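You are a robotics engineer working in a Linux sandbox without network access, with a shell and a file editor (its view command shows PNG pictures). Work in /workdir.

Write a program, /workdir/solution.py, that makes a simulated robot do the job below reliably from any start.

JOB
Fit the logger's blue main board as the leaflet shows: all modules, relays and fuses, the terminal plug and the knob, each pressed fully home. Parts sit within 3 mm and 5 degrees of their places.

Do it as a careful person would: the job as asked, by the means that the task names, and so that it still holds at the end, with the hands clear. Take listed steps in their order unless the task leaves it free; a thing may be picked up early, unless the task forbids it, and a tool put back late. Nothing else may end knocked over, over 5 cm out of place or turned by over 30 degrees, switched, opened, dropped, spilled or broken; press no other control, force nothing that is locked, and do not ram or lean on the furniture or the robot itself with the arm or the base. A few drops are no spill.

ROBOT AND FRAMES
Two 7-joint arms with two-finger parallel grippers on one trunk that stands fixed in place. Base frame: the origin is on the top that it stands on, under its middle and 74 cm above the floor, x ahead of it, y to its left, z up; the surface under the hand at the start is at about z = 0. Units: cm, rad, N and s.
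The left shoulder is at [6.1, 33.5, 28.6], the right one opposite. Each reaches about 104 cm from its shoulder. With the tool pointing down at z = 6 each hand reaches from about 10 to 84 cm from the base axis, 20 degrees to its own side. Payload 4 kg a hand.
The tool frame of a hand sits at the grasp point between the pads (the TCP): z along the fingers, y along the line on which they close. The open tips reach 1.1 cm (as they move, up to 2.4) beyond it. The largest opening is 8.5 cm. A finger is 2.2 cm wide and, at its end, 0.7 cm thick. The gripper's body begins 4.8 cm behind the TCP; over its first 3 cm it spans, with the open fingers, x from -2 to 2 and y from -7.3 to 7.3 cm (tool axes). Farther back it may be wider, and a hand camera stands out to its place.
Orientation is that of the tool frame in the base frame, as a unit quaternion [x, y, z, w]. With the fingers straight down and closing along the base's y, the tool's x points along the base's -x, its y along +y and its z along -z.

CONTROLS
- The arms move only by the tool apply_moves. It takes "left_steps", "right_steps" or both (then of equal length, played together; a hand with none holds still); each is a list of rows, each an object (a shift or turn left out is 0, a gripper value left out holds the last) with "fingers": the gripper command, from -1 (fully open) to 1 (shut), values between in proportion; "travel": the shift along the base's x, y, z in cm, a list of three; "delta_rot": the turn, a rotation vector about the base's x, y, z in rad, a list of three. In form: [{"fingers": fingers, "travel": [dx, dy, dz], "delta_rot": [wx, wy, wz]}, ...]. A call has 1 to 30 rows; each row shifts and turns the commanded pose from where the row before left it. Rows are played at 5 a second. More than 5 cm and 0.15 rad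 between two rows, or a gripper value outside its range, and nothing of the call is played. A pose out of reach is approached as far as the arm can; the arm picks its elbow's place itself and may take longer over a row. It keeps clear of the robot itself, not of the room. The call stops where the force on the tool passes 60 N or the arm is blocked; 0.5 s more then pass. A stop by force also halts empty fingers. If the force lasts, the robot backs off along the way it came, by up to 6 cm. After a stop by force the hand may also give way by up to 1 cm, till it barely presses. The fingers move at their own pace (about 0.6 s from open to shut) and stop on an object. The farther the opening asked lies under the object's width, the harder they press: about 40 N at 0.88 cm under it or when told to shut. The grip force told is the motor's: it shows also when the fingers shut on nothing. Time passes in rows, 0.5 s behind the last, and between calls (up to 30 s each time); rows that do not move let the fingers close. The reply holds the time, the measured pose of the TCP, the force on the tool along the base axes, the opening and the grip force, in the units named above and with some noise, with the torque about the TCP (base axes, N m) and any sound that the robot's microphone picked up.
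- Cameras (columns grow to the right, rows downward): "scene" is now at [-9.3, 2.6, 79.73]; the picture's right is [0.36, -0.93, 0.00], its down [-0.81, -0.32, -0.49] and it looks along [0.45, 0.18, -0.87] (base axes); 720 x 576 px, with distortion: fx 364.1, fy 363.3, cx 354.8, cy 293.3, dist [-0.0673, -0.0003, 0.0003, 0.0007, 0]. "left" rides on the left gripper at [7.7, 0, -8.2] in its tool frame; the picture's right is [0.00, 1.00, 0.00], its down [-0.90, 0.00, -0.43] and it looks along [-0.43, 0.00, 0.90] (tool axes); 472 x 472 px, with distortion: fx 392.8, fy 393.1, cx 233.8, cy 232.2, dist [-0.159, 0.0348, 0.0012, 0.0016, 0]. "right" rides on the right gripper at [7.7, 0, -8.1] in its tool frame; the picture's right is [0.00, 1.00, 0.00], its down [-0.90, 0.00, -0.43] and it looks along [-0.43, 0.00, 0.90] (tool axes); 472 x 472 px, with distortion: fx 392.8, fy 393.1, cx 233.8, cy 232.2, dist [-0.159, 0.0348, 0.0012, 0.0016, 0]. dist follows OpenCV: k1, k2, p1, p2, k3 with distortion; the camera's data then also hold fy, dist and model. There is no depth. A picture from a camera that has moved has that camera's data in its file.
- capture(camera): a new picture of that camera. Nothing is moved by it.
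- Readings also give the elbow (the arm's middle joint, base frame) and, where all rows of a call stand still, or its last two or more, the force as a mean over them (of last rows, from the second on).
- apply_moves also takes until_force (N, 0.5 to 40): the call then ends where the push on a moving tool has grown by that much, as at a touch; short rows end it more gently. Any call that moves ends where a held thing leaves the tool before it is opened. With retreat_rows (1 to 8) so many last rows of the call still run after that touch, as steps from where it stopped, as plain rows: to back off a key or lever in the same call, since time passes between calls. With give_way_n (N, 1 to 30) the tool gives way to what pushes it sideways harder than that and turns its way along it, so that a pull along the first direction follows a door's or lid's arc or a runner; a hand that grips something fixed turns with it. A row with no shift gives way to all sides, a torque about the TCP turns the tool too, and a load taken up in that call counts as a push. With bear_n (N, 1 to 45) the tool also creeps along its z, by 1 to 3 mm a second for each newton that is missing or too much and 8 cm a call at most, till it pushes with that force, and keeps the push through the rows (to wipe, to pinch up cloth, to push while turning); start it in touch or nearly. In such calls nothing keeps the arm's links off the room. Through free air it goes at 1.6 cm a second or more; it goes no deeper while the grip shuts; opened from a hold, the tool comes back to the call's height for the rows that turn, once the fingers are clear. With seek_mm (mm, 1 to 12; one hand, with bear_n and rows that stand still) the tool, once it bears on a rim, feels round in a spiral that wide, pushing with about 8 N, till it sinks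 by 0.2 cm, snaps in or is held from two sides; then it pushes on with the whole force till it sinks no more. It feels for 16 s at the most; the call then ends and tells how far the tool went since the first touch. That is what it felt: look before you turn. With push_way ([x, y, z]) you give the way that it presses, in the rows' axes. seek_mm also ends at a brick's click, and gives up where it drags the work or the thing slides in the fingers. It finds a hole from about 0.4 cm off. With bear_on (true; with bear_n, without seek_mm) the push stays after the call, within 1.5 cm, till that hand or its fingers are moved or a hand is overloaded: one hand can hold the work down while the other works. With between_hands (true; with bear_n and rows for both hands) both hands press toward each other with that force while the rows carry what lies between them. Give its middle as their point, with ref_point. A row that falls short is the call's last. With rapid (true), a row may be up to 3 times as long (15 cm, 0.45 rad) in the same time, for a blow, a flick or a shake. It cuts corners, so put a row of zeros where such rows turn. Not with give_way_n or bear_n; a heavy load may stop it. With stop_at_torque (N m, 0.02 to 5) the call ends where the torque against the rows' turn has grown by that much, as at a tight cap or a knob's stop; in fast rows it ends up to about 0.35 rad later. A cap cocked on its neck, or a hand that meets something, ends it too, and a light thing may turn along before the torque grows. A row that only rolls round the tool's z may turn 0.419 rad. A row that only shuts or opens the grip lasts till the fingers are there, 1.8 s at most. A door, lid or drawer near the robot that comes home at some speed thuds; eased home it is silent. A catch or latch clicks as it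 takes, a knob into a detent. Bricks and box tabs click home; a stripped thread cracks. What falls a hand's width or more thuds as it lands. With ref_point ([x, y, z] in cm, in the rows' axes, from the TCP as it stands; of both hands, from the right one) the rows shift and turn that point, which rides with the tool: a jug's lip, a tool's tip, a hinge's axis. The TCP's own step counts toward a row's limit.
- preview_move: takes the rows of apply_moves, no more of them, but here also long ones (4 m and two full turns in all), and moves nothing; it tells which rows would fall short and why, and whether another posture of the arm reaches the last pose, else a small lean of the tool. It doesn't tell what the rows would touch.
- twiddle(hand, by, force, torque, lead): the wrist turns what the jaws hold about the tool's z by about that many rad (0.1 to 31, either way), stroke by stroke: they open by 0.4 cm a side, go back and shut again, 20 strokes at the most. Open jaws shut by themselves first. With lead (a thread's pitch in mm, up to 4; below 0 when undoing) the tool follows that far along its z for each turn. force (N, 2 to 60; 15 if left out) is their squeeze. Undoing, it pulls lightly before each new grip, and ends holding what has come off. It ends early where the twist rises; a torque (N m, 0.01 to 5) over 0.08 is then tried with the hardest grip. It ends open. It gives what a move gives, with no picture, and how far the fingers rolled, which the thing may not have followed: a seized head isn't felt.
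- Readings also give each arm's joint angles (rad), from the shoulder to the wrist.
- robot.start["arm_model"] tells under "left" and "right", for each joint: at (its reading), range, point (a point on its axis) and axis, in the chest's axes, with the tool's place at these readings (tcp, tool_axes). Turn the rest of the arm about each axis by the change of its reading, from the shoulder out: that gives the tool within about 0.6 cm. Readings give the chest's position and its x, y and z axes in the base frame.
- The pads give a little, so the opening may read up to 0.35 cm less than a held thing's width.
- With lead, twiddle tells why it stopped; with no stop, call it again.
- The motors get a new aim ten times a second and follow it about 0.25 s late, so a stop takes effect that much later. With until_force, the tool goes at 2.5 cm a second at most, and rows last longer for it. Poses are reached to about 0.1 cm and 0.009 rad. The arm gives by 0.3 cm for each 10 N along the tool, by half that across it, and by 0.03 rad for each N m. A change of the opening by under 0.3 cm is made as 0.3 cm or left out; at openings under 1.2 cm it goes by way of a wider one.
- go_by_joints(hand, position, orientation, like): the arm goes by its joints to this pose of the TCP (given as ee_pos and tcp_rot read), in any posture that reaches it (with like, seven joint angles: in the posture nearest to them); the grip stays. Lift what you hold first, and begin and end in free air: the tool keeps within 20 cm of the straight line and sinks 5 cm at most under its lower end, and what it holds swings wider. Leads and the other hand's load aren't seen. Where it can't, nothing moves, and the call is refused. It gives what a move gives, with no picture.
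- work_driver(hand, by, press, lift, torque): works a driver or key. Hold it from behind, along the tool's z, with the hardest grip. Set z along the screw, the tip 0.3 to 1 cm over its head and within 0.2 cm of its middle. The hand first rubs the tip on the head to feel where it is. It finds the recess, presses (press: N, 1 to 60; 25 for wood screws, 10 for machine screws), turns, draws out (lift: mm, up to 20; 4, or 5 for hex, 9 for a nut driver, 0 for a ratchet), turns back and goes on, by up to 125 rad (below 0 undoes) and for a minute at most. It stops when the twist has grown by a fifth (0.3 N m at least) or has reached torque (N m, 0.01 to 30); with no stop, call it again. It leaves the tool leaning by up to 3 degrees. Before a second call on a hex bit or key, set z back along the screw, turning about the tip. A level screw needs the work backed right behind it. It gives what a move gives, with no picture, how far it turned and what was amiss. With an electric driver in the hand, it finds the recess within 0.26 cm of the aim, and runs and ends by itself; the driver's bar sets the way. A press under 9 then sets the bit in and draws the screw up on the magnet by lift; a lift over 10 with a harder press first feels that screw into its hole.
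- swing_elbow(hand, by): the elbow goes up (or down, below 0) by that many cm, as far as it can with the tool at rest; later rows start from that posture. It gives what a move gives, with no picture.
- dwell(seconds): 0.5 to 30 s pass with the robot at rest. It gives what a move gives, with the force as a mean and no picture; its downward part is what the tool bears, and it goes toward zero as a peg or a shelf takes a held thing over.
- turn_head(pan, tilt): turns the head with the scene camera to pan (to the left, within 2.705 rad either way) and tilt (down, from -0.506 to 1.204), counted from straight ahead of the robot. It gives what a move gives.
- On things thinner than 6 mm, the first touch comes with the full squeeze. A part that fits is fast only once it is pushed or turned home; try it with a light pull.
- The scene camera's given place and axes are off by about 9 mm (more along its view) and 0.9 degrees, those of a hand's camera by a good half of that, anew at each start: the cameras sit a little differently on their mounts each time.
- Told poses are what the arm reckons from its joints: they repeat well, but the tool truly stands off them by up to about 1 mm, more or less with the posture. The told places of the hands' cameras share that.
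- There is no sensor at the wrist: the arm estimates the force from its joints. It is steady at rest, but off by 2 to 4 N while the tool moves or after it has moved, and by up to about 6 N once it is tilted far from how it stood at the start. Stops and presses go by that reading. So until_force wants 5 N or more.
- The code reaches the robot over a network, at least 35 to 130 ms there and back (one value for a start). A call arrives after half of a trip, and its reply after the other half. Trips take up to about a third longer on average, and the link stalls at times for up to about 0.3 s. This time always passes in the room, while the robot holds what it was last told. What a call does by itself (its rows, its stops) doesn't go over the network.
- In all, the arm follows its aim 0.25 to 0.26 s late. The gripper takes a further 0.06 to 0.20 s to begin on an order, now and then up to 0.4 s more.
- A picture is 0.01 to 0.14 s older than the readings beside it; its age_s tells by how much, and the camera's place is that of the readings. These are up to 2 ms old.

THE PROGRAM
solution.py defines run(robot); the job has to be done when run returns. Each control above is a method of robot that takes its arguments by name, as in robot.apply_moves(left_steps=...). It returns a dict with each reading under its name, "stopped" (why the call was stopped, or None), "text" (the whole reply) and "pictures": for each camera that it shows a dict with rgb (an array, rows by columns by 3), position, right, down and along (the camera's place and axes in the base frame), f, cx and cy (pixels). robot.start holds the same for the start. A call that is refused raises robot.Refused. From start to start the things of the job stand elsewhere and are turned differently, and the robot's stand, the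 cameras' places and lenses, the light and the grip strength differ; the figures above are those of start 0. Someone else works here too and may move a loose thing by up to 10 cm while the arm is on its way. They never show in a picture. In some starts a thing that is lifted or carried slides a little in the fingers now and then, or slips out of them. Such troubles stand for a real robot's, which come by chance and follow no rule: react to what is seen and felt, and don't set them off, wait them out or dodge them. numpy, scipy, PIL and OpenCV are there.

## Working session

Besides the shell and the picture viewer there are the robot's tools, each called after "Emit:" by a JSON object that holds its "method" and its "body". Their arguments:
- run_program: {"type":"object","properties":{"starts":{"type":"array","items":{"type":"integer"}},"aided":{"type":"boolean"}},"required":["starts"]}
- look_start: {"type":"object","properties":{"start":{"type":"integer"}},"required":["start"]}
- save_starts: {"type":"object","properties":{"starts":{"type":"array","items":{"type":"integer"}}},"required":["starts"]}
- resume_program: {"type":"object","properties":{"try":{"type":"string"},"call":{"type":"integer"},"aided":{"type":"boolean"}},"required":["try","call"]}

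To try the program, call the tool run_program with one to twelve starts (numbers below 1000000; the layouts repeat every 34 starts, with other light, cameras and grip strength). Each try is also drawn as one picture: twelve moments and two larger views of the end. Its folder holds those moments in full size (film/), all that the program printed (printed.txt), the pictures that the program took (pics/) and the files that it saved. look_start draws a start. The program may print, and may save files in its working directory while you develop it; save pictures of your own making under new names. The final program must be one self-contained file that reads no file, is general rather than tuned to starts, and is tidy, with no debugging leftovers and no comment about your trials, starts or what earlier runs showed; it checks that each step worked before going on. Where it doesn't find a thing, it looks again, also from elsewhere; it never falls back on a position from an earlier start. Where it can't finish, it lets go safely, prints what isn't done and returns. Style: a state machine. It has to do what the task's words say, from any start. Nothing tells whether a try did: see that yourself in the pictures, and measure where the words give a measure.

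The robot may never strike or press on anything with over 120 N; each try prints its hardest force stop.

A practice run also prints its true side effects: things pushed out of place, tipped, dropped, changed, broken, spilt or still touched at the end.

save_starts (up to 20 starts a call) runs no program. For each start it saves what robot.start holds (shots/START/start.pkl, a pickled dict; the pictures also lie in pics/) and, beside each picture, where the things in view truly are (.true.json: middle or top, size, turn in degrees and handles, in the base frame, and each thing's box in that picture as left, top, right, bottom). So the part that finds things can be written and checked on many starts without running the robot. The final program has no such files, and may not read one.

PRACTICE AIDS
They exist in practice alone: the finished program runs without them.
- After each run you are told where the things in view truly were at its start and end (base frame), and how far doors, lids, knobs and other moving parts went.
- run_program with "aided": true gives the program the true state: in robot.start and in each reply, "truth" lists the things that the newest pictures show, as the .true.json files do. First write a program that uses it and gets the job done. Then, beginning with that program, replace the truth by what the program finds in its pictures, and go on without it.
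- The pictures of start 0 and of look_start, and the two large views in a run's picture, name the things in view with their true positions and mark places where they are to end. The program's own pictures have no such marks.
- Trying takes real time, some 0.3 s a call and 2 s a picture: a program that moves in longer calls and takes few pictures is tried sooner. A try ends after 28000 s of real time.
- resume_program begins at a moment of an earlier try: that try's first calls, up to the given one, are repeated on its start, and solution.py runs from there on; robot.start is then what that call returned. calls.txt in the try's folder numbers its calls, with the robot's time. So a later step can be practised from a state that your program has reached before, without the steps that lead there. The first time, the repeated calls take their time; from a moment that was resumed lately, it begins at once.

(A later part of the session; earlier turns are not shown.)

```bash
cd /workdir && cat src/50_world* src/60_rig*
```

```text
# ---------------------------------------------------------------------------- what is where

TABLE_TOP = Boxes.of([(-200, 200, -200, 200, -20, 0)])
SURE, LIKELY = 0.58, 0.4    # scores of sightings
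NEAR_BOARD = looseness(np.eye(4), (0.3, 0.3, 0.1), (0.004, 0.004, 0.02))
STILL_THERE = looseness(np.eye(4), (0.2, 0.2, 0.07), (0.001, 0.001, 0.1))
STILL_PROPPED = looseness(np.eye(4), (0.15, 0.15, 0.15), (0.01, 0.01, 0.03))


@dataclass(eq=False)
class Station:
    """A pose in which a part rests: on the "table", "propped" up, or at a socket of the "board"."""
    place: np.ndarray
    where: str = "table"
    cost: float = 0.0
    socket: np.ndarray = None


@dataclass(eq=False)
class Thing:
    """A thing at a place; lead is how sure it is that it doesn't lie the other way round."""
    kind: Kind
    place: np.ndarray
    where: str = "table"
    checked: bool = False
    lead: float = 0.0

    @property
    def middle(self):
        return carry(self.place, self.kind.model.middle)

    @property
    def solid(self):
        return self.kind.model.solid.moved(self.place)

    def overlaps(self, other, depth):
        return self.solid.clearance(np.eye(4)[None], other.solid)[0] < -depth


def resting(kind, place):
    """The nearest pose in which a thing rests on the table, if it is near enough to be that; else None."""
    up, middle = place[2, :3], carry(place, kind.model.middle)
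    side = kind.nearest_side(up)
    laid = kind.model.laid(lifting(place[:3, :3] @ side) @ place[:3, :3], *middle[:2])
    slant, lift = np.arccos(min(side @ up, 1)), middle[2] - carry(laid, kind.model.middle)[2]
    return laid if slant < 0.04 + 0.16 / kind.model.radius and lift < 0.45 else None


class World:
    """The room, the board with the steps that are fitted, the loose things, and where looking may pay."""

    def __init__(self):
        self.table = self.leaflet = self.board = self.overview = None
        self.walls, self.felt, self.loose, self.fitted = Boxes(), Boxes(), [], set()
        self.leaflet_margin, self.changes = 3.5, []
        self.interest = np.zeros(CELLS.shape[:2], np.float32)

    def seat(self, step):
        return self.board @ SEATS[step]

    def assembly(self):
        """The board and what is fitted on it."""
        board = [] if self.board is None else [Thing(BOARD_KIND, self.board)]
        return board + [Thing(KINDS[STEPS[step][0]], self.seat(step)) for step in sorted(self.fitted)]

    def things(self, without=None):
        return self.assembly() + [thing for thing in self.loose if thing is not without]

    def of_kind(self, kind):
        return [thing for thing in self.loose if thing.kind is kind]

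    def wanted(self):
        """The kinds that should lie about, each as many times as it should."""
        return [KINDS["stand"], *(KINDS[name] for step, (name, _, _) in enumerate(STEPS) if step not in self.fitted)]

    def missing(self):
        return [kind for kind in dict.fromkeys(self.wanted()) if len(self.of_kind(kind)) < self.wanted().count(kind)]

    def leaflet_box(self, margin):
        return Boxes() if self.leaflet is None else LEAFLET.moved(self.leaflet).grown(margin)

    def obstacles(self, without=None):
        return Boxes.join([TABLE_TOP, MAST, self.walls, self.felt, self.leaflet_box(self.leaflet_margin),
                           *(thing.solid for thing in self.things(without))])

    def note_obstacle(self, point):
        self.felt = Boxes.join([self.felt, Boxes.of([(-0.5, 0.5, -0.5, 0.5, 0, 0.5)]).moved(flat_pose(*point[:2], 0))])

    def goals(self, step):
        return [Station(self.seat(step) @ twin, "board", 0, SEATS[step] @ twin) for twin in KINDS[STEPS[step][0]].twins]

    def seen(self, picture, leaflet=True):
        """The pixels that show the table top or things on it."""
        hidden = np.zeros(picture.size[::-1], np.uint8)
        paint_boxes(hidden, picture, Boxes.join([picture.blind, self.leaflet_box(0.8) if leaflet else Boxes()]), 1)
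        paint_balls(hidden, picture, picture.limbs, 1)
        return (hidden == 0) & self.table.mask(picture, 1.0)

    def masked(self, picture, without=None):
        """The picture without what the known things hide."""
        return picture.behind(*(thing.solid for thing in self.things(without)))

    def evidence(self, picture, without=None):
        return Evidence(picture, self.seen(picture), self.things(without))

    def place_leaflet(self, picture, lead=12):
        seen = self.seen(picture.behind(BOARD.hull.grown(0.7).moved(self.board)), leaflet=False)
        self.leaflet = find_leaflet(picture, seen, self.table, self.board, self.leaflet, lead)

    def place_board(self, picture):
        """Looks for the board all over a picture; returns the sighting if it is there."""
        evidence = Evidence(picture, self.seen(picture, leaflet=False))
        found = [search([evidence], BOARD_KIND, point, ON_TABLE) for point in evidence.seeds(BOARD_KIND, DECK, 2)]
        best = max(found, key=lambda sighting: sighting.merit, default=None)
        if best is None or best.gain < 300:
            return None
        self.board = best.place
        return best

    def note_spots(self, pictures):
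        """Makes what the head camera can't explain worth a look, and in a lesser way what it can't see."""
        views = [self.evidence(picture) for picture in pictures]
        strange = np.max([lookup(view.picture, cv2.erode(view.strange, np.ones((2, 2), np.uint8)), CELLS + 0.7 * EZ)
                          for view in views], axis=0)
        hidden = ~np.any([lookup(view.picture, view.seen, CELLS) for view in views], axis=0)
        near = np.linalg.norm(CELLS - self.board[:3, 3], axis=2) < 52
        free = Boxes.join([MAST, self.leaflet_box(0.5)]).distance(CELLS).min(1).reshape(hidden.shape) > 0
        self.interest = ((strange.clip(0, 1) * (0.1 + near) + 0.02 * hidden * near + 0.001 + 0.002 * near)
                         * free * (self.table.inset(CELLS) > 3)).astype(np.float32)

    def note_changes(self, picture):
        """Compares a head picture with the last one: what has turned up unexplained is worth a look."""
        before, fitted = self.overview or (picture, self.fitted)
        self.overview = picture, set(self.fitted)
        known = np.zeros(picture.size[::-1], np.uint8)
        newly = [Thing(KINDS[STEPS[step][0]], self.seat(step)) for step in self.fitted - fitted]
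        paint_boxes(known, picture, Boxes.join(thing.solid.grown(0.6) for thing in self.loose + newly), 1)
        change = (np.abs(picture.smooth - before.smooth) / (np.minimum(picture.smooth, before.smooth) + 40)).max(2)
        fresh = ((cv2.blur(change, (3, 3)) > 0.25) & ~mat_mask(picture) & (known == 0)
                 & self.seen(picture) & self.seen(before))
        count, _, stats, middles = cv2.connectedComponentsWithStats(widened(fresh, 1).astype(np.uint8))
        for index in np.argsort(stats[1:count, cv2.CC_STAT_AREA]) + 1:
            if 30 < stats[index, cv2.CC_STAT_AREA] < 1500:
                point = picture.on_plane(middles[index], SOCKET_TOP)[0]
                self.changes.insert(0, point if self.on_board(point) else picture.on_plane(middles[index], 0.8)[0])
                self.hint(self.changes[0], 3, 2.0)

    def hint(self, point, reach, worth=0.1):
        self.interest += worth * (np.linalg.norm((CELLS - point)[..., :2], axis=2) < reach)

    def best_spot(self, least):
        """The point of the table most worth a look, unless none is worth the least."""
        worth = cv2.GaussianBlur(self.interest, (0, 0), 6) * 226
        return CELLS[np.unravel_index(worth.argmax(), worth.shape)] if worth.max() > least else None

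    def tick_off(self, point, picture=None):
        self.interest[np.linalg.norm(CELLS - point, axis=2) < 9] *= 0.3
        if picture is not None:
            inner = cv2.erode(self.seen(picture).astype(np.uint8), np.ones((41, 41), np.uint8), borderValue=0)
            self.interest[(lookup(picture, inner, CELLS) > 0) & (np.linalg.norm(CELLS - picture.eye, axis=2) < 45)] = 0

    def forget(self, thing):
        if thing in self.loose:
            self.loose.remove(thing)

    def plain(self, picture, point):
        """Whether a picture looks down on a point from near enough to judge what lies there."""
        way = picture.eye - point
        return np.linalg.norm(way) < 48 and unit(way)[2] > 0.55 and picture.shows(point, 8)[0]

    def observe(self, picture, busy=None):
        """Confirms or forgets the loose things in a picture, but for a busy one, and adds new ones."""
        bare = Evidence(picture, self.seen(picture), self.assembly())
        for thing in [thing for thing in self.loose if thing is not busy and self.plain(picture, thing.middle)]:
            if bare.judge(thing.kind, thing.place).in_view > 0.95:
                sighting = examine([bare], thing.kind, thing.place, ON_TABLE)
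                if sighting.quality < 0:
                    self.forget(thing)
                    self.hint(thing.middle, 11)
                elif sighting.score > SURE and not thing.checked:
                    thing.place = sighting.place
        evidence, board = self.evidence(picture), BOARD.hull.moved(self.board)
        found = [search([evidence], kind, point, ON_TABLE) for kind in dict.fromkeys(self.wanted())
                 for point in evidence.seeds(kind, 0.8, 3) if self.plain(picture, point) and board.distance(point) > 0]
        for sighting in sorted(found, key=lambda sighting: -sighting.merit):
            thing = Thing(sighting.kind, sighting.place)
            if sighting.score > SURE and not any(thing.overlaps(other, 0.25) for other in self.things()):
                self.loose.append(thing)

    def on_board(self, point):
        return BOARD.hull.moved(self.board).distance(point)[0, 0] < 1.5

    def suspects(self, picture, kind, anywhere):
        """Points in a picture where a kind of part may lie although it doesn't show as lying flat on the table."""
        self.changes = [point for point in self.changes if not any(
            np.linalg.norm(point - thing.middle) < thing.kind.model.radius for thing in self.loose)]
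        coloured = [point for point in self.evidence(picture).seeds(kind, 1.2, 3, 1.0)
                    if anywhere or not (self.on_board(point) or self.leaflet_box(2.0).distance(point).min() < 0)]
        return [point for point in self.changes + coloured if self.plain(picture, point)]

    def confirm(self, part, picture):
        """Whether a part is still in its place; the place is then made to suit this picture."""
        view = self.evidence(picture, part)
        sighting = examine([view], part.kind, part.place, STILL_THERE if part.where == "table" else STILL_PROPPED)
        quality = view.judge(part.kind, sighting.place).quality
        if quality < 0 or sighting.fit.support + quality < 0.45:
            return False
        part.place = sighting.place
        return True

    def settle(self, part, step, pictures):
        """Tells what a measured part rests on."""
        part.checked, part.where, laid = True, "propped", resting(part.kind, part.place)
        part.place = raised(part.place, max(-part.solid.bottom(), 0))
        if laid is not None:
            flat = Thing(part.kind, fit_pose(pictures, part.kind.model, laid, ON_TABLE, (4, 3, 2, 2)).place)
            if not any(flat.overlaps(other, 0.2) for other in self.things(part)):
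                part.place, part.where = flat.place, "table"
        for station in self.goals(step):
            off = difference(part.place, station.place, station.place[:3, 3])
            if np.hypot(*off[:2]) < 0.3 and off[2] < part.kind.lead - 0.25 and np.linalg.norm(off[3:]) < 0.27:
                part.where = station.where

    def sight_board(self, picture):
        """The board's pose as a close picture shows it, or None; a board that has shifted is followed."""
        picture = picture.behind(*(thing.solid.grown(0.1) for thing in self.loose))
        model = assembled(frozenset(self.fitted))
        fit = fit_pose([picture], model, self.board, NEAR_BOARD, (7, 4, 3, 2))
        if fit.support < 0.5:
            fit = max((fit_pose([picture], model, self.board @ flat_pose(x, y, 0), NEAR_BOARD, (10, 7, 4, 3, 2))
                       for x in (-0.6, 0, 0.6) for y in (-0.6, 0, 0.6)), key=lambda fit: fit.support)
        if fit.support < 0.42 or fit.count < 50:
            return None
        if np.abs(carry(fit.place, BOARD.low) - carry(self.board, BOARD.low))[:2].max() > 0.25:
            self.board = flattened(fit.place)
        return fit.place

    def register(self, picture):
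        """Makes a close picture's camera suit the board's place; tells whether the board shows there."""
        shown = self.sight_board(picture)
        if shown is not None:
            picture.pose = self.board @ inverse(shown) @ picture.pose
        return shown is not None

    def height_over_seat(self, step, picture, part=None):
        """How far above its home a slanting picture shows a step's part in its socket, or None if it isn't there."""
        kind, seat = KINDS[STEPS[step][0]], self.seat(step)
        others = [thing for thing in self.things(part) if not np.allclose(thing.place, seat)]
        view = Evidence(picture.behind(BOARD.solid.moved(self.board).grown(-0.1), *(t.solid for t in others[1:])),
                        self.seen(picture), others)
        prior = looseness(seat, (0.02, 0.02, 0.5), (0.03, 0.03, 0.02))
        best = max((examine([view], kind, raised(seat, share * kind.lead), prior, backdrop=None) for share in (0, 0.5, 1)),
                   key=lambda sighting: sighting.fit.support)
        there = best.fit.support > 0.5 and best.fit.count > 25 and best.gain > -0.8 * kind.model.radius ** 2
        return (best.place - seat)[2, 3] if there else None

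    def measure(self, part, pictures):
        """Fits a part freely in several pictures; returns the sighting, and its lead over the part's double."""
        kind, views = part.kind, [self.evidence(picture, part) for picture in pictures]
        sighting = examine(views, kind, part.place, ANYWHERE)
        if sighting.score < 0.7:
            points = [min(view.seeds(kind, part.middle[2], 3), key=lambda point: np.linalg.norm(point - part.middle),
                          default=part.middle) for view in views]
            eyes = np.array([picture.eye for picture in pictures])
            other = search(views, kind, crossing(eyes, unit(points - eyes)), ANYWHERE)
            sighting = max(sighting, other, key=lambda sighting: sighting.merit)
        if kind.double is None:
            return sighting, np.inf
        double = examine(views, kind, sighting.place @ kind.double, ANYWHERE)
        lead = lead_over_double(views, kind, sighting.place, double.place)
        for sign, found in ((1, sighting), (-1, double)):
            lead += sign * part.lead * (np.linalg.norm(difference(found.place, part.place)[3:]) < 0.6)
        return (sighting, lead) if lead > 0 else (double, -lead)
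# ---------------------------------------------------------------------------- the robot

GIVE = 0.05         # how far the arm gives for each newton


class Setback(Exception):
    """A move or a check did not come out as it should."""


class Dropped(Setback):
    """The part has left the fingers."""


class Unreachable(Setback):
    """No arm can get there."""


class Rig:
    """The robot's controls, with its latest readings, the commanded tool poses (aims) and the cameras' mounts."""

    def __init__(self, robot):
        self.robot, self.reply, self.snapped = robot, robot.start, False
        chest = np.array(robot.start["chest position"])
        self.chains = {hand: Chain(robot.start["arm_model"][hand], chest) for hand in HANDS}
        self.mounts = {camera: np.eye(4) for camera in (*HANDS, "scene")}
        self.gains = dict.fromkeys(self.mounts)
        self.aims = {hand: self.tool(hand) for hand in HANDS}
        self.cameras = {hand: inverse(self.tool(hand)) @ Picture(robot.start["pictures"][hand]).told for hand in HANDS}

    def call(self, control, **arguments):
        try:
            self.reply = getattr(self.robot, control)(**arguments)
        except self.robot.Refused as refusal:
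            raise Setback(f"{control} was refused: {refusal}") from None
        self.snapped |= "snap" in str(self.reply.get("heard"))
        stopped = self.reply["stopped"]
        if stopped:
            self.aims = {hand: self.tool(hand) for hand in HANDS}
            if "left the tool" in stopped:
                raise Dropped("it has slipped out of the fingers")
        return stopped

    def posture(self, hand):
        return np.array(self.reply[hand + "_joint angles"])

    def tool(self, hand):
        return pose(Rotation.from_quat(self.reply[hand + "_tcp_rot"]).as_matrix(), self.reply[hand + "_ee_pos"])

    def width(self, hand):
        return float(np.clip(self.reply[hand + "_width"], 0, FULL_OPENING))

    def stands_as(self, hand, q):
        """Whether the joints of an arm are where a posture puts them."""
        places = self.chains[hand].forward([self.posture(hand), q])[0]
        return np.linalg.norm(places[0] - places[1], axis=1).max() < 4 and np.abs(self.posture(hand) - q)[3:].max() < 0.3

    def picture(self, camera):
        hands = [hand_boxes(self.width(hand), 0.15)[:8] if hand == camera else hand_boxes(self.width(hand), 1.0)
                 for hand in HANDS]
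        blind = Boxes.join([MAST.grown(0.3), *(boxes.moved(self.tool(hand)) for hand, boxes in zip(HANDS, hands))])
        limbs = np.vstack([arm_balls(self.chains[hand], self.posture(hand))[:-2] for hand in HANDS]) + (0, 0, 0, 0.4)
        data = self.robot.capture(camera=camera)["pictures"][camera]
        picture = Picture(data, self.mounts[camera], self.gains[camera], blind, limbs)
        self.gains[camera] = picture.gain
        return picture

    def turn_head(self, pan):
        self.call("turn_head", pan=float(pan), tilt=1.1)

    def rows(self, hand, rows, **options):
        return self.call("apply_moves", **{hand + "_steps": rows}, **options)

    def open(self, hand, width):
        """Sets the fingers; a width of 0 shuts them with full force."""
        if width == 0 or abs(width - self.width(hand)) > 0.25:
            self.rows(hand, [{"fingers": float(np.clip(1 - 2 * width / FULL_OPENING, -1, 1))}])

    def glide(self, hand, target, step=1.5, **options):
        """Moves the tool straight to a pose; tells why it stopped, if it did."""
        start = self.aims[hand]
        way = difference(target, start, start[:3, 3])
        shift, swing = way[:3], way[3:]
        count = int(np.clip(np.ceil(max(np.linalg.norm(shift) / step, np.linalg.norm(swing) / 0.08)), 1, 30))
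        stopped = self.rows(hand, [{"travel": (shift / count).tolist(), "delta_rot": (swing / count).tolist()}] * count,
                            **options)
        if not stopped:
            self.aims[hand] = target
        elif "row's line" in stopped:
            done = (self.tool(hand) - start)[:3, 3] @ shift / max(shift @ shift, 1e-6)
            self.aims[hand] = nudge(np.r_[shift * done, swing * np.clip(done, 0, 1)], start[:3, 3]) @ start
        return stopped

    def rise(self, hand, height, step=1.5, **options):
        return self.glide(hand, raised(self.aims[hand], height), step, **options)

    def sink(self, hand, target, force):
        """Glides down to a pose in two legs, the last one slow, unless it meets something; tells how far it is off."""
        way = self.aims[hand][:3, 3] - target[:3, 3]
        near = pose(place=way * min(1, 1.5 / np.linalg.norm(way))) @ target
        if not self.glide(hand, near, 0.5, until_force=force):
            self.glide(hand, target, 0.3, until_force=force)
        return np.linalg.norm((self.tool(hand) - target)[:3, 3])

    def ease_off(self, hand):
        """Takes the load off a tool that presses down."""
        lag = (self.tool(hand) - self.aims[hand])[2, 3]
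        if lag > 0.08:
            self.rise(hand, lag)

    def take_posture(self, hand, q):
        tool = self.chains[hand].tool_pose(q)
        stopped = self.call("go_by_joints", hand=hand, position=tool[:3, 3].tolist(), like=q.tolist(),
                            orientation=Rotation.from_matrix(tool[:3, :3]).as_quat().tolist())
        if stopped:
            raise Setback(stopped)
        self.aims[hand] = tool
        if not self.stands_as(hand, q):
            raise Setback("the arm took another posture than planned")
```

```bash
cd /workdir && cat src/55_plan* src/15_model*
```

```text
# ---------------------------------------------------------------------------- planning grips and transfers

GAPE = 1.0          # how much wider than a part the fingers open
STANDOFF = 5.5      # the hand comes and goes straight from this far above a part
STEEPEST = 1.15     # the farthest that the tool leans from straight down
HANDLING = 2.0      # the cost of setting a part down on the way
EASY = 3.0          # a move that costs less isn't worth improving
SLACK = 0.2         # by so much a measured place may eat into the room that was planned round the hand
CAMERA_LINE = unit(np.array([-7.7, 0, 9.5]))
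FINGERS_DOWN = turn(EY * np.pi)
RELEASES = [turn(EX * roll) @ turn(EY * lean) @ FINGERS_DOWN
            for roll in (0, -0.3, 0.3, -0.6, 0.6) for lean in np.linspace(-1.35, 1.35, 19)]


@dataclass
class Move:
    """One arm takes a part to a station; grip is the tool's pose in the part's frame."""
    hand: str
    grip: np.ndarray
    width: float
    postures: tuple
    end: Station
    cost: float
    key: tuple = None
    rough: bool = False


def approaches(clasps, count):
    """So many ways to come at each clasp: for each way its clasp, and the tool pose with the tips at its middle."""
    held, tools = [], []
    for clasp_, angle, side in itertools.product(clasps, np.arange(count) * 2 * np.pi / count, (1, -1)):
        along = level(angle)
        rotation = np.array([np.cross(side * EZ, along), side * EZ, along]).T
        held.append(clasp_)
        tools.append(clasp_.frame @ pose(rotation, -along * tip_reach(clasp_.width)))
    return held, np.array(tools)


class Planner:
    """Chooses arm, grip and stations for one part; spaces hold everything but that part."""

    def __init__(self, kind, spaces, postures, table, banned=(), rough=()):
        self.kind, self.spaces, self.now, self.table, self.banned = kind, spaces, postures, table, banned
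        self.boxes = next(iter(spaces.values())).boxes
        self.clasps, self.tools = approaches([*kind.clasps, *rough], 36 if rough else 72)
        self.awkward, self.reach = lru_cache(None)(self._awkward), lru_cache(None)(self._reach)

    def _awkward(self, station):
        """The cost of each approach at a station (inf where the hand can't be there)."""
        tools = station.place @ self.tools
        lean, roll = np.arccos(np.clip(-tools[:, 2, 2], -1, 1)), np.abs(tools[:, 2, 1])
        cost = 0.9 * lean ** 2 + 0.4 * lean + 3 * roll + 0.5 * np.array([clasp_.dislike for clasp_ in self.clasps])
        if station.where == "board":
            cost += 0.8 * lean + 0.5 * np.abs(np.arccos(np.clip(-tools[:, 2, :3] @ CAMERA_LINE, -1, 1)) - 0.7)
        cost[(lean > STEEPEST) | (roll > 0.65)] = np.inf
        open_ = np.nonzero(np.isfinite(cost))[0]
        gaps = self.boxes.near(station.place[:3, 3], 25).clearance(tools[open_], body_boxes(3.0), 1.5) if len(open_) else 0
        cost[open_] += np.where(gaps > -0.4, 0.25 * (1.5 - gaps), np.inf)
        return cost

    def _reach(self, station, index, hand):
        """Postures above a station from which an arm can make an approach, with their strain."""
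        tool, space = station.place @ self.tools[index], self.spaces[hand]
        if space.hand_gap(tool, body_boxes(3.0))[0] < -0.4:
            return np.empty((0, 7)), np.empty(0)
        return space.postures([raised(tool, STANDOFF), tool], hand_boxes(3.0, 0.3))

    def pads(self, index, stations):
        """Slides the pads over a clasp as far as the surroundings allow: the best grip and its cost."""
        clasp_, tool, margin = self.clasps[index], self.tools[index], self.kind.margin
        middle = clasp_.frame[:3, 3]
        around = Boxes.join([self.kind.model.solid.grown(-0.04)]
                            + [self.boxes.moved(inverse(station.place)).near(middle, 7) for station in stations])
        fingers = finger_boxes(clasp_.width + 2 * margin, clasp_.width + GAPE).grown(margin)
        steps = np.linspace(-0.96, 0.96, 25)
        face = carry(clasp_.frame, np.array(list(itertools.product(steps, steps, [0]))) * clasp_.half)
        across, along = ((face - middle) @ tool[:3, :3])[:, [0, 2]].T
        shifts = np.linspace(-1.2, 1.2, 17)

        def grips(depths):
            out = np.tile(tool, (len(shifts), 1, 1))
            out[:, :3, 3] += np.outer(shifts, tool[:3, 0]) + np.outer(depths, tool[:3, 2])
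            return out

        clear, blocked = np.full(len(shifts), along.min()), np.full(len(shifts), min(along.max(), 2.6 + along.min()))
        for _ in range(7):
            depths = (clear + blocked) / 2
            free = around.clearance(grips(depths), fingers, 0.01) > 0
            clear, blocked = np.where(free, depths, clear), np.where(free, blocked, depths)
        covered = (np.abs(across - shifts[:, None]) < 1.1) & (along < clear[:, None])
        area = covered.mean(1) * 4 * clasp_.half[0] * clasp_.half[1]
        centres = covered @ face / np.maximum(covered.sum(1), 1)[:, None]
        off_axis = np.abs((centres * (1, 1, 0)) @ np.cross(EZ, tool[:3, 1]))
        cost = 0.6 / np.sqrt(area + 1e-6) + 0.6 * off_axis + 0.1 * np.abs(shifts)
        best = cost.argmin()
        return (grips(clear)[best], cost[best]) if area[best] > 0.06 else (None, np.inf)

    def passage(self, hand, station, grip, width, slack=0.0):
        """The standoff from which the open hand has a straight way to a grip: above it, else aslant; or None."""
        tool, shape = station.place @ grip, hand_boxes(width, 0.3 - slack, 0.02 - slack, width + GAPE)
        own, jaws = self.kind.model.solid.moved(station.place), hand_boxes(width + GAPE, -0.05 - slack)
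        sideways = unit(np.cross(tool[:3, 1], EZ))
        slants = [np.cross(sideways, tool[:3, 1]) + sideways * slope for slope in (0, 0.4, -0.4, 0.9, -0.9, 1.6, -1.6)]
        for way in [EZ] if station.where == "board" else [EZ, *slants]:
            tools = np.array([pose(place=way / way[2] * height) @ tool for height in (0, 0.3, 0.7, 1.2, 2, 3.5, STANDOFF)])
            if own.clearance(tools[1:], jaws).min() > 0 and self.spaces[hand].hand_gap(tools, shape).min() > 0:
                return tools[-1]
        return None

    def transfer(self, start, end, limit=np.inf):
        """The cheapest move between two stations that costs less than the limit, or None."""
        best, costs = None, self.awkward(start) + self.awkward(end) + end.cost
        for index in np.argsort(costs)[:90]:
            if costs[index] + 1.2 >= limit or (best and costs[index] > costs.min() + 1.5 + 0.2 * best.cost):
                break
            grip, width = None, self.clasps[index].width
            for hand in self.spaces:
                if (hand, index) in self.banned or not all(len(self.reach(s, index, hand)[0]) for s in (start, end)):
                    continue
                (first, first_strain), (last, last_strain) = (self.reach(s, index, hand) for s in (start, end))
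                pairs = (np.abs(first[:, None] - last) @ (0.2, 0.2, 0.2, 0.1, 0.2, 0.25, 0.08) + last_strain
                         + (first_strain + 0.15 * np.abs(first - self.now[hand]).max(1))[:, None])
                if costs[index] + pairs.min() + 0.2 >= limit:
                    continue
                if grip is None:
                    grip, grip_cost = self.pads(index, (start, end))
                if grip is None:
                    break
                cost = costs[index] + pairs.min() + grip_cost
                if cost < limit and all(self.passage(hand, s, grip, width) is not None for s in (start, end)):
                    a, b = np.unravel_index(pairs.argmin(), pairs.shape)
                    best, limit = Move(hand, grip, width, (first[a], last[b]), end, cost, (hand, index)), cost
        return best

    def cheapest(self, start, ends, limit=np.inf):
        best = None
        for end in ends:
            if not best or best.cost > EASY:
                best = self.transfer(start, end, best.cost if best else limit) or best
        return best

    def free_spots(self, start, goal, count):
        """Roomy points of the table, not far off the way between two points, with their costs."""
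        spots = CELLS[::2, ::2][self.table.inset(CELLS[::2, ::2]) > 12]
        room = self.boxes[1:].distance(spots + 0.3 * EZ).min(1) - self.kind.model.radius
        tall = next(iter(self.spaces.values())).large.distance(spots + 5 * EZ).min(1)
        bases = np.array([np.linalg.norm((spots - space.chain.shoulder)[:, :2], axis=1)
                          for space in self.spaces.values()])
        cost = (0.012 * (np.linalg.norm(spots - start, axis=1) + np.linalg.norm(spots - goal, axis=1))
                + 0.15 * np.maximum(7 - room, 0) + 0.04 * np.maximum(18 - tall, 0)
                + 0.015 * np.maximum(np.abs(bases - 48) - 12, 0).sum(0) + 0.05 * np.maximum(22 - bases.min(0), 0)
                + 0.05 * np.maximum(22 - np.linalg.norm(spots, axis=1), 0))
        cost[(room < 3) | (bases.min(0) < 13) | (np.linalg.norm(spots, axis=1) < 14)] = np.inf
        cost -= cost.min()
        for _ in range(count):
            best = cost.argmin()
            if np.isfinite(cost[best]):
                yield spots[best], cost[best]
                cost = np.where(np.linalg.norm(spots - spots[best], axis=1) < 11, np.inf, cost)

    def detour(self, start, goals, limit):
        """The first of two moves by way of the table, where the part is set upright, or else as it lies now."""
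        best, sides = None, [up for up in self.kind.sides if up[2] > 0.99]
        sides += [up for up in [self.kind.nearest_side(start.place[2, :3])] if abs(up[2]) < 0.4]
        spots = list(self.free_spots(start.place[:3, 3], goals[0].place[:3, 3], 6 if limit == np.inf else 2))
        for up, (spot, cost) in itertools.product(sides, spots):
            stations = [Station(self.kind.model.laid(turn(EZ * yaw) @ lifting(up), *spot[:2]), "table", cost + 1 - up[2])
                        for yaw in EIGHTHS]
            firsts = [self.transfer(start, station, limit - HANDLING - 2) for station in stations]
            for first in sorted(filter(None, firsts), key=lambda move: move.cost)[:4]:
                second = self.cheapest(first.end, goals, limit - HANDLING - first.cost)
                if second:
                    best, limit = first, first.cost + HANDLING + second.cost
            if best:
                break
        return best

    def plan(self, start, goals):
        """The next move toward one of the goals: straight there, or by way of the table; else None."""
        best = self.cheapest(start, goals)
        if best and best.cost < 2 * HANDLING + 3:
            return best
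        return self.detour(start, goals, best.cost if best else np.inf) or best

    def releases(self, grip, width):
        """Ways to let a held part go on the table, the best first: cost, the part's rotation, its height to fall."""
        model, shape = self.kind.model, hand_boxes(width, 0.4, 0.03, width + GAPE)
        rotations = np.array([*map(lifting, self.kind.all_sides), *(tool @ grip[:3, :3].T for tool in RELEASES)])
        places = np.array([pose(rotation) for rotation in rotations])
        tools, ups = places @ grip, rotations[:, 2]
        falls = np.maximum(model.solid.bottoms(places) - shape.bottoms(tools), 0)
        landings = self.kind.landing(unit(ups[:, None] + 0.1 * CORNERS[[0, 3, 5, 6]]).reshape(-1, 3)).reshape(-1, 4, 3)
        costs = (4 * np.arccos(landings[..., 2].clip(-1, 1)) + 2 * np.linalg.norm(landings - ups[:, None], axis=2)).mean(1)
        costs += falls + 0.5 * falls ** 2 + 1 + tools[:, 2, 2] + np.abs(tools[:, 2, 1])
        costs[tools[:, 2, 2] > -0.2] = np.inf
        return [(costs[k], rotations[k], falls[k]) for k in np.argsort(costs)[:12]]

    def set_aside(self, hand, place, grip, width, firsts=None):
        """A move that takes a gripped part to the open table and leaves it as near to upright as it can; or None."""
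        firsts = np.array([self.now[hand]]) if firsts is None else firsts
        spots = list(self.free_spots(place[:3, 3], place[:3, 3], 5))
        for (_, rotation, fall), (spot, _) in itertools.product(self.releases(grip, width), spots):
            moves = []
            for yaw in EIGHTHS:
                station = Station(self.kind.model.laid(turn(EZ * yaw) @ rotation, *spot[:2], fall))
                tool = station.place @ grip
                lasts, strain = self.spaces[hand].postures([raised(tool, STANDOFF), tool], hand_boxes(3.0, 0.3))
                if len(lasts) and self.passage(hand, station, grip, width, SLACK / 2) is not None:
                    pairs = 0.3 * np.abs(firsts[:, None] - lasts).sum(2) + strain
                    a, b = np.unravel_index(pairs.argmin(), pairs.shape)
                    moves.append(Move(hand, grip, width, (firsts[a], lasts[b]), station, pairs.min()))
            if moves:
                return min(moves, key=lambda move: move.cost)
        return None

    def tumble(self, start):
        """A move that takes the part by any grip and sets it aside; chance keeps it from being the same each time."""
        costs, options = self.awkward(start), []
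        for index in np.nonzero(np.isfinite(costs))[0]:
            grip, cost = self.pads(index, (start,))
            if grip is not None:
                release = self.releases(grip, self.clasps[index].width)[0][0]
                options.append((0.5 * costs[index] + cost + release + RANDOM.random(), index, grip))
        for (_, index, grip), hand in itertools.product(sorted(options), RANDOM.permutation(HANDS).tolist()):
            clasp_, (firsts, strain) = self.clasps[index], self.reach(start, index, hand)
            if len(firsts) and self.passage(hand, start, grip, clasp_.width) is not None:
                move = self.set_aside(hand, start.place, grip, clasp_.width, firsts[strain < strain.min() + 0.7])
                if move:
                    return replace(move, rough=clasp_.rough)
        return None
# ---------------------------------------------------------------------------- box models

# Colours as they show in a picture that is balanced on the table's mat.
COLOURS = {
    "mat": (100, 140, 100), "black": (42, 43, 43), "hole": (6, 7, 7), "steel": (132, 134, 129),
    "white": (195, 193, 178), "board": (18, 42, 86), "laminate": (26, 68, 36), "pine": (25, 52, 33),
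    "screen": (62, 87, 163), "red": (178, 52, 44), "wine": (95, 24, 18), "violet": (62, 32, 78),
    "orange": (205, 104, 30), "green": (55, 130, 66), "blue": (45, 95, 180), "navy": (20, 34, 58),
    "grey": (111, 114, 108), "solder": (100, 105, 98), "mirror": (130, 188, 134),
}
PAINTS = list(COLOURS)
DULL_PAINTS = ("black", "hole", "mirror", "solder", "navy")
PALETTE = np.array(list(COLOURS.values()), np.float32)


def block(paint, x, y, length, depth, low, high):
    return paint, Boxes([(x, y, (low + high) / 2)], [np.eye(3)], [(length / 2, depth / 2, (high - low) / 2)])


def drum(paint, x, y, diameter, low, high, count=4):
    """An upright cylinder, as the union of slats turned about its axis."""
    half_angle = np.pi / 2 / count
    radius = diameter / 2 / np.sqrt(np.sinc(1 / count))
    half = (radius * np.cos(half_angle), radius * np.sin(half_angle), (high - low) / 2)
    return paint, Boxes([(x, y, (low + high) / 2)] * count,
                        [turn(EZ * 2 * half_angle * k) for k in range(count)], [half] * count)


class Model:
    """A rigid thing made of painted boxes, with points along its edges: at a spacing, but no more than most."""

    def __init__(self, pieces, spacing=0.12, most=100):
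        self.pieces = pieces
        self.boxes = Boxes.join(boxes for _, boxes in pieces)
        self.paints = np.concatenate([[PAINTS.index(paint)] * len(boxes) for paint, boxes in pieces])
        corners = self.boxes.corners().reshape(-1, 3)
        self.low, self.high = corners.min(0), corners.max(0)
        self.middle, self.radius = (self.low + self.high) / 2, np.linalg.norm(self.high - self.low) / 2
        self.hull = Boxes([self.middle], [np.eye(3)], [(self.high - self.low) / 2])
        self.solid = self.boxes[self.boxes.half.min(1) > 0.02]
        self.weight = np.average(self.boxes.middle, axis=0, weights=self.boxes.half.prod(1))
        points, ways = [], []
        for middle, axes, half in zip(self.boxes.middle, self.boxes.axes, self.boxes.half):
            for axis in np.nonzero(half > 0.09)[0]:
                count = np.clip(int(2 * half[axis] / spacing) - 1, 1, most)
                for corner in CORNERS[CORNERS[:, axis] > 0]:
                    local = np.tile(corner, (count, 1))
                    local[:, axis] = np.linspace(-1, 1, count + 2)[1:-1]
                    points.append(middle + (local * half) @ axes.T)
                    ways += [axes[:, axis]] * count
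        points = np.vstack(points)
        exposed = self.boxes.distance(points).min(1) > -0.004
        self.points, self.ways, self.shifts = points[exposed], np.array(ways)[exposed], np.zeros(exposed.sum())

    def as_seen(self, edges):
        """The model with only those edge points that a picture showed, and with how far off each one showed."""
        seen, clear = copy.copy(self), (edges.weight > 0.15) & (np.abs(edges.offset) < 2.2)
        index = edges.index[clear]
        seen.points, seen.ways, seen.shifts = self.points[index], self.ways[index], edges.offset[clear]
        return seen

    def placed(self, rotation, middle):
        return pose(rotation, middle - rotation @ self.middle)

    def laid(self, rotation, x, y, height=0.0):
        """The pose with its middle over a point and its lowest corner at a height."""
        place = self.placed(rotation, np.array([x, y, 0.0]))
        return raised(place, height - self.boxes.moved(place).bottom())

    def resting_sides(self):
        """The directions that can point up when the thing lies still on a table."""
        planes = ConvexHull(self.boxes.corners().reshape(-1, 3)).equations
        normals, depths = planes[:, :3], -planes[:, 3] - planes[:, :3] @ self.weight
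        slant = normals @ normals.T
        others = slant < np.cos(0.02)
        steady = ~(others & (depths[:, None] * (slant + 0.07 * np.sqrt(np.abs(1 - slant ** 2))) > depths)).any(1)
        return -normals[steady][np.argsort(depths[steady])]
```

```bash
cd /workdir && cat src/40_arm*
```

```text
# ---------------------------------------------------------------------------- arms and routes

HANDS = ("left", "right")
OTHER = {"left": "right", "right": "left"}
FULL_OPENING = 8.5
JOINT_MARGIN = 0.07
SWIVELS = np.linspace(-1.38, 1.38, 13)
RANDOM = np.random.default_rng(0)


def tip_reach(width):
    """How far the finger tips stand beyond the TCP at this opening."""
    return np.sqrt(5.715 ** 2 - (width / 2 - 0.6) ** 2) - 3.3


def finger_boxes(width, widest=None):
    """Pads and their backs in the tool frame; with widest, all that they sweep up to that opening."""
    inner, outer = width / 2, (widest or width) / 2
    tip, root = tip_reach(width), tip_reach(2 * outer) - 3.75
    return Boxes.of([(-x, x, side * (inner + y0), side * (outer + y1), root, tip - short)
                     for x, y0, y1, short in ((1.1, 0, 0.65, 0), (0.75, 0.65, 1.25, 0.65))
                     for side in (-1, 1)])


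def body_boxes(width):
    """The rest of the gripper with its cameras, in the tool frame."""
    half, root = width / 2, tip_reach(width) - 3.75
    knuckle = 6.2 + 0.17 * width
    return Boxes.of([(-1.45, 1.45, side * (half - 0.1), side * (half + 1.6), -5.0, root) for side in (-1, 1)]
                    + [(-1.4, 1.4, -half - 3.4, half + 3.4, -5.0, root - 0.6),
                       (-2.0, 2.0, -knuckle, knuckle, -9.6, -4.8),
                       (-3.8, 3.8, -3.8, 3.8, -17.0, -9.8),
                       (-5.7, -3.0, -1.6, 1.6, -12.2, -8.1),
                       (5.6, 10.0, -1.6, 1.6, -12.0, -8.0),
                       (3.0, 7.6, -4.7, 4.7, -17.2, -13.6)])


def hand_boxes(width, margin, finger_margin=None, widest=None):
    fingers = finger_boxes(width, widest).grown(margin if finger_margin is None else finger_margin)
    return Boxes.join([fingers, body_boxes(widest or width).grown(margin)])


def ball_chain(a, b, radius, count):
    return [(*(np.add(a, np.subtract(b, a) * k)), radius) for k in np.linspace(0, 1, count)]


MAST = Boxes.join([drum("black", 0, 0, 10.2, 0, 4.2)[1],
                   Boxes.of([(-3.5, 3.5, -3.5, 3.5, 0, 9), (-11.4, 8.4, -2.9, 2.9, 7.6, 10.9)]),
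                   Boxes.of([(-2.1, 2.1, -2.1, 2.1, z, z + 11) for z in range(0, 66, 11)])
                   .moved(pose(turn(EY * -0.253), (0, 0, 10)))])
HEAD = (-14, 0, 80, 9.0)

# Balls that cover an arm: (joint, next joint, share of the way between them, radius).
LIMBS = np.array([(1, 3, 0.0, 6.2)] + [(1, 3, k, 5.2) for k in np.linspace(0.14, 0.86, 6)]
                 + [(3, 5, 0.0, 6.4)] + [(3, 5, k, 4.6) for k in np.linspace(0.17, 0.83, 5)]
                 + [(5, 7, 0.0, 5.2), (5, 7, 0.16, 4.8), (5, 7, 0.3, 4.2), (5, 7, 0.42, 4.0)])
UPPER_ARM, WRIST = slice(0, 5), slice(12, None)


class Chain:
    """Kinematics of one arm; all methods work on many postures at once."""

    def __init__(self, model, chest):
        points = np.vstack([model["point"], model["tcp"]]) + chest
        axes, tool = np.array(model["axis"]), np.array(model["tool_axes"]).T
        for i, angle in enumerate(model["at"]):
            back = turn(-unit(axes[i]) * angle)
            points[i + 1:] = (points[i + 1:] - points[i]) @ back.T + points[i]
            axes[i + 1:], tool = axes[i + 1:] @ back.T, back @ tool
        self.points, self.axes, self.tool = points, np.round(axes), np.round(tool)
        self.low, self.high = np.array(model["range"]).T
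        self.shoulder = np.r_[points[0, :2], points[1, 2]]
        self.upper, self.fore, self.hand = np.diff(points[[1, 3, 5, 7], 2])
        self.column = np.array(ball_chain(self.shoulder * (1, 1, 0), self.shoulder - 7 * EZ, 4.9, 8))

    def forward(self, q):
        """Joint places (the last is the TCP), joint axes and tool poses."""
        q = np.atleast_2d(q)
        rotation = np.tile(np.eye(3), (len(q), 1, 1))
        places, axes = np.empty((len(q), 8, 3)), np.empty((len(q), 7, 3))
        places[:, 0] = self.points[0]
        for i, axis in enumerate(self.axes):
            k, angle = np.cross(np.eye(3), axis), q[:, i, None, None]
            axes[:, i] = rotation @ axis
            rotation = rotation @ (np.eye(3) + np.sin(angle) * k + (1 - np.cos(angle)) * (k @ k))
            places[:, i + 1] = places[:, i] + rotation @ (self.points[i + 1] - self.points[i])
        tools = np.tile(np.eye(4), (len(q), 1, 1))
        tools[:, :3, :3], tools[:, :3, 3] = rotation @ self.tool, places[:, 7]
        return places, axes, tools

    def tool_pose(self, q):
        return self.forward(q)[2][0]

    def balls(self, places):
        a, b = places[:, LIMBS[:, 0].astype(int)], places[:, LIMBS[:, 1].astype(int)]
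        return a + (b - a) * LIMBS[:, 2:3]

    def elbow_lift(self, places):
        """How far the elbow stands above the line from shoulder to wrist."""
        line, upper = unit(places[:, 5] - self.shoulder), places[:, 3] - self.shoulder
        return upper[:, 2] - (upper * line).sum(1) * line[:, 2]

    def slack(self, q):
        return np.minimum(q - self.low, self.high - q).min(-1) - JOINT_MARGIN

    def refine(self, q, target, rounds=3):
        """Moves postures onto tool poses by the least change; tells which of them arrive."""
        q = np.array(q, float, ndmin=2)
        for left in range(rounds, -1, -1):
            places, axes, tools = self.forward(q)
            swing = turn_vector(target[..., :3, :3] @ tools[:, :3, :3].transpose(0, 2, 1))
            error = np.hstack([target[..., :3, 3] - places[:, 7], 30 * swing])
            if left:
                rows = np.concatenate([np.cross(axes, places[:, 7:] - places[:, :7]), 30 * axes], 2)
                square = rows.transpose(0, 2, 1) @ rows + np.eye(6)
                q += (rows @ np.linalg.solve(square, error[:, :, None]))[:, :, 0]
        return q, (np.linalg.norm(error, axis=1) < 0.1) & (self.slack(q) > 0)

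    def postures(self, target):
        """Postures that put the tool at a pose, over elbow swivels and both kinds of shoulder and wrist."""
        wrist = target[:3, 3] - target[:3, 2] * self.hand - self.shoulder
        span = np.linalg.norm(wrist)
        bend = np.arccos(np.clip((span ** 2 - self.upper ** 2 - self.fore ** 2)
                                 / (2 * self.upper * self.fore), -1, 1))
        if not 0.25 < bend < self.high[3] - JOINT_MARGIN:
            return np.empty((0, 7))
        line = wrist / span
        along = (self.upper ** 2 - self.fore ** 2 + span ** 2) / (2 * span)
        up = unit(EZ - line * line[2])
        circle = np.outer(np.cos(SWIVELS), up) + np.outer(np.sin(SWIVELS), np.cross(line, up))
        elbow = line * along + np.sqrt(self.upper ** 2 - along ** 2) * circle
        upper, fore = unit(elbow), unit(wrist - elbow)
        hinge = unit(np.cross(upper, fore))
        shoulder_turn = np.stack([np.cross(hinge, upper), hinge, upper], 2)
        wrist_turn = np.stack([np.cross(hinge, fore), hinge, fore], 1) @ target[:3, :3] @ self.tool.T

        def angles(m, sign):
            return np.c_[np.arctan2(sign * m[:, 1, 2], sign * m[:, 0, 2]),
                         sign * np.arccos(np.clip(m[:, 2, 2], -1, 1)),
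                         np.arctan2(sign * m[:, 2, 1], -sign * m[:, 2, 0])]

        q = np.vstack([np.c_[angles(shoulder_turn, a), np.full(len(SWIVELS), bend), angles(wrist_turn, b)]
                       for a in (1, -1) for b in (1, -1)]) * self.axes.sum(1)
        q, arrived = self.refine(q, target)
        return q[arrived]

    def strain(self, q):
        """How awkward postures are: low elbow, joints near their ends, twisted or straight wrist."""
        elbow = self.forward(q)[0][:, 3, 2]
        return ((self.shoulder[2] + self.upper - elbow) * 0.04 + 4 * np.maximum(0.2 - self.slack(q), 0)
                + 0.6 * np.maximum(np.abs(q[:, 4]) - 1.6, 0) + 4 * np.maximum(0.35 - np.abs(q[:, 5]), 0)
                + 2 * np.maximum(0.6 - q[:, 3], 0))


class Space:
    """What one arm has to keep clear of: boxes for the room, balls for the rest of the robot."""

    ARM_MARGIN, BODY_MARGIN = 1.2, 0.8

    def __init__(self, chain, boxes, balls):
        self.chain, self.boxes = chain, boxes
        self.balls = np.vstack([balls, HEAD])
        self.large = boxes[boxes.corners()[:, :, 2].max(1) > 6]

    def hand_gap(self, tools, shape, enough=1.0):
        """For each tool pose, how far boxes in the tool frame stay from everything (at most enough)."""
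        tools = np.reshape(tools, (-1, 4, 4))
        rotations, origins = tools[:, :3, :3], tools[:, :3, 3]
        gap = self.boxes.clearance(tools, shape, enough)
        balls = np.vstack([self.balls, self.chain.column])
        local = (balls[:, :3] - origins[:, None]) @ rotations
        which, ball = np.nonzero(np.linalg.norm(local + 8 * EZ, axis=2) < 16 + balls[:, 3])
        if len(which):
            np.minimum.at(gap, which, shape.distance(local[which, ball]).min(1) - balls[ball, 3] - self.BODY_MARGIN)
        return gap

    def arm_gap(self, q, shape):
        """For each posture, how far the links stay from everything, and the hand from its own arm."""
        places, _, tools = self.chain.forward(q)
        middles, radii = self.chain.balls(places), LIMBS[:, 3]
        moving = middles[:, 2:]
        room = np.minimum(self.large.distance(moving.reshape(-1, 3)).min(1, initial=np.inf).reshape(len(places), -1),
                          moving[:, :, 2] - 3)
        gaps = [room - radii[2:] - self.ARM_MARGIN]
        for mine, size, theirs, other in ((middles, radii, self.balls[None, :, :3], self.balls[:, 3]),
                                          (middles[:, WRIST], radii[WRIST], self.chain.column[None, :, :3], 4.9),
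                                          (middles[:, WRIST], radii[WRIST], middles[:, UPPER_ARM], radii[UPPER_ARM])):
            square = ((mine ** 2).sum(2)[:, :, None] + (theirs ** 2).sum(2)[:, None]
                      - 2 * mine @ theirs.transpose(0, 2, 1))
            gaps.append((np.sqrt(np.abs(square)) - other).min(2) - size - self.ARM_MARGIN)
        local = (middles[:, UPPER_ARM] - places[:, 7:]) @ tools[:, :3, :3]
        gaps.append(shape.distance(local.reshape(-1, 3)).min(1).reshape(len(places), -1)
                    - radii[UPPER_ARM] - self.BODY_MARGIN)
        return np.hstack(gaps).min(1)

    def gap(self, q, shape):
        """For each posture, the least gap of hand and links (at most 1)."""
        return np.minimum(self.arm_gap(q, shape) + 0.7, self.hand_gap(self.chain.forward(q)[2], shape))

    def postures(self, tools, shape):
        """Postures at the first tool pose from which the arm can pass on to the others, with their strain."""
        first = self.chain.postures(tools[0])
        q, cost = first, np.zeros(len(first))
        for index, tool in enumerate(tools):
            if not len(q):
                break
            good = np.ones(len(q), bool)
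            if index:
                after, good = self.chain.refine(q, tool)
                q, good = after, good & (np.abs(after - q).max(1) < 0.7)
            gap = self.arm_gap(q, shape)
            good &= gap > 0
            cost = np.maximum(cost, self.chain.strain(q) + 0.3 * np.maximum(3 - gap, 0))
            first, q, cost = first[good], q[good], cost[good]
        return first, cost


def between(a, b, step):
    count = int(np.ceil(np.abs(b - a).max() / step)) + 1
    return np.linspace(a, b, max(count, 2))


class Router:
    """Finds joint waypoints from one posture to another that keep the hand between a floor and a ceiling."""

    ROOM = 0.8

    def __init__(self, space, shape, start, goal, floor, ceiling=np.inf):
        self.space, self.chain, self.shape, self.floor, self.ceiling = space, space.chain, shape, floor, ceiling
        self.ends = np.array([start, goal])
        self.wanting = np.maximum(self.ROOM + 0.1 - space.gap(self.ends, shape), 0)
        self.end_heights = shape.bottoms(self.chain.forward(self.ends)[2])

    def passable(self, q):
        """Postures need height and room all round, but near either end no more than that end has."""
        away = np.abs(q[:, None] - self.ends).max(2)
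        needed = self.ROOM - (self.wanting * (1.3 - away / (0.2 + 0.1 * self.wanting)).clip(0, 1)).max(1)
        floor = np.minimum(self.floor, (self.end_heights - 1 + 5 * away).min(1))
        places, _, tools = self.chain.forward(q)
        heights, upright = self.shape.bottoms(tools), (self.chain.elbow_lift(places) > 1) | (away.min(1) < 0.3)
        return (self.space.gap(q, self.shape) > needed) & (floor < heights) & (heights < self.ceiling) & upright

    def clear(self, a, b):
        line = between(a, b, 0.03)[1:]
        return self.passable(line[len(line) // 2 % 6::6]).all() and self.passable(line).all() \
            if len(line) > 6 else self.passable(line).all()

    def route(self, patience=400):
        """The waypoints after the start, or None."""
        start, goal = self.ends
        path = [start, goal] if self.clear(start, goal) else self.arch(start, goal) or self.grow(start, goal, patience)
        return path and self.shorten(path)[1:]

    def arch(self, start, goal):
        """Lets the tool travel straight, rising on the way only as far as it has to."""
        line = between(start, goal, 0.2)
        line = np.linspace(start, goal, max(len(line), 7))
        share = np.linspace(0, 1, len(line))[:, None]
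        tools = self.chain.forward(line)[2]
        straight = tools[0, :3, 3] + share * (tools[-1, :3, 3] - tools[0, :3, 3])
        for height in (0, 2, 5, 10, 20, 32):
            tools[:, :3, 3] = straight + height * EZ * np.minimum(4 * np.minimum(share, 1 - share), 1)
            q, arrived = self.chain.refine(line, tools, 6)
            path = [start, *q[1:-1][arrived[1:-1]], goal]
            if self.passable(np.array(path[1:])).all() and all(self.clear(*leg) for leg in zip(path, path[1:])):
                return path
        return None

    def grow(self, start, goal, patience):
        """Two random trees that grow toward each other."""
        trees = [([start], [None]), ([goal], [None])]
        for round_ in range(patience):
            spread = 0.3 + 1.2 * round_ / patience
            aim = start + RANDOM.random(7) * (goal - start) + RANDOM.normal(0, spread, 7)
            aim = np.clip(aim, self.chain.low + 2 * JOINT_MARGIN, self.chain.high - 2 * JOINT_MARGIN)
            tip = self.extend(trees[round_ % 2], aim, 0.6)
            if tip is not None:
                other = self.extend(trees[1 - round_ % 2], tip, np.inf)
                if other is not None and np.allclose(tip, other):
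                    return self.branch(trees[0])[::-1] + self.branch(trees[1])[1:]
        return None

    def extend(self, tree, aim, longest):
        nodes, parents = tree
        nearest = int(np.linalg.norm(np.array(nodes) - aim, axis=1).argmin())
        way = aim - nodes[nearest]
        line = between(nodes[nearest], nodes[nearest] + way * min(1, longest / max(np.abs(way).max(), 1e-9)), 0.04)[1:]
        done = 0
        while done < len(line):
            good = np.logical_and.accumulate(self.passable(line[done:done + 16]))
            done += good.sum()
            if not good.all():
                break
        if done < min(3, len(line)):
            return None
        nodes.append(line[done - 1])
        parents.append(nearest)
        return nodes[-1]

    @staticmethod
    def branch(tree):
        nodes, parents = tree
        index, out = len(nodes) - 1, []
        while index is not None:
            out.append(nodes[index])
            index = parents[index]
        return out

    def shorten(self, path):
        out, at = [path[0]], 0
        while at < len(path) - 1:
            at = next((k for k in range(len(path) - 1, at + 1, -1) if self.clear(path[at], path[k])), at + 1)
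            out.append(path[at])
        return out


def arm_balls(chain, q):
    """Balls that cover a whole arm with its hand."""
    places, _, tools = chain.forward(q)
    return np.vstack([np.c_[chain.balls(places)[0], LIMBS[:, 3]], chain.column,
                      [(*carry(tools[0], (2, 0, -10)), 10.5), (*carry(tools[0], (0, 0, -2)), 7.0)]])


def parked(space):
    """A posture high up and out of the other arm's way, or None."""
    chain = space.chain
    q = np.array([(swing, lean, 0, bend, 0, 1.5, 0) for swing in np.linspace(-1.2, 1.2, 13)
                  for lean in (0.12, 0.3) for bend in (0.5, 0.8)])
    tools, shape = chain.forward(q)[2], hand_boxes(FULL_OPENING, 3.0)
    outward = (tools[:, 1, 3] - chain.shoulder[1]) * np.sign(chain.shoulder[1])
    cost = np.abs(outward - 25) + 30 * q[:, 1] - 5 * q[:, 3] + 10 * np.maximum(2 - space.arm_gap(q, shape), 0)
    good = space.gap(q, shape) > 0.7
    return q[good][cost[good].argmin()] if good.any() else None
```

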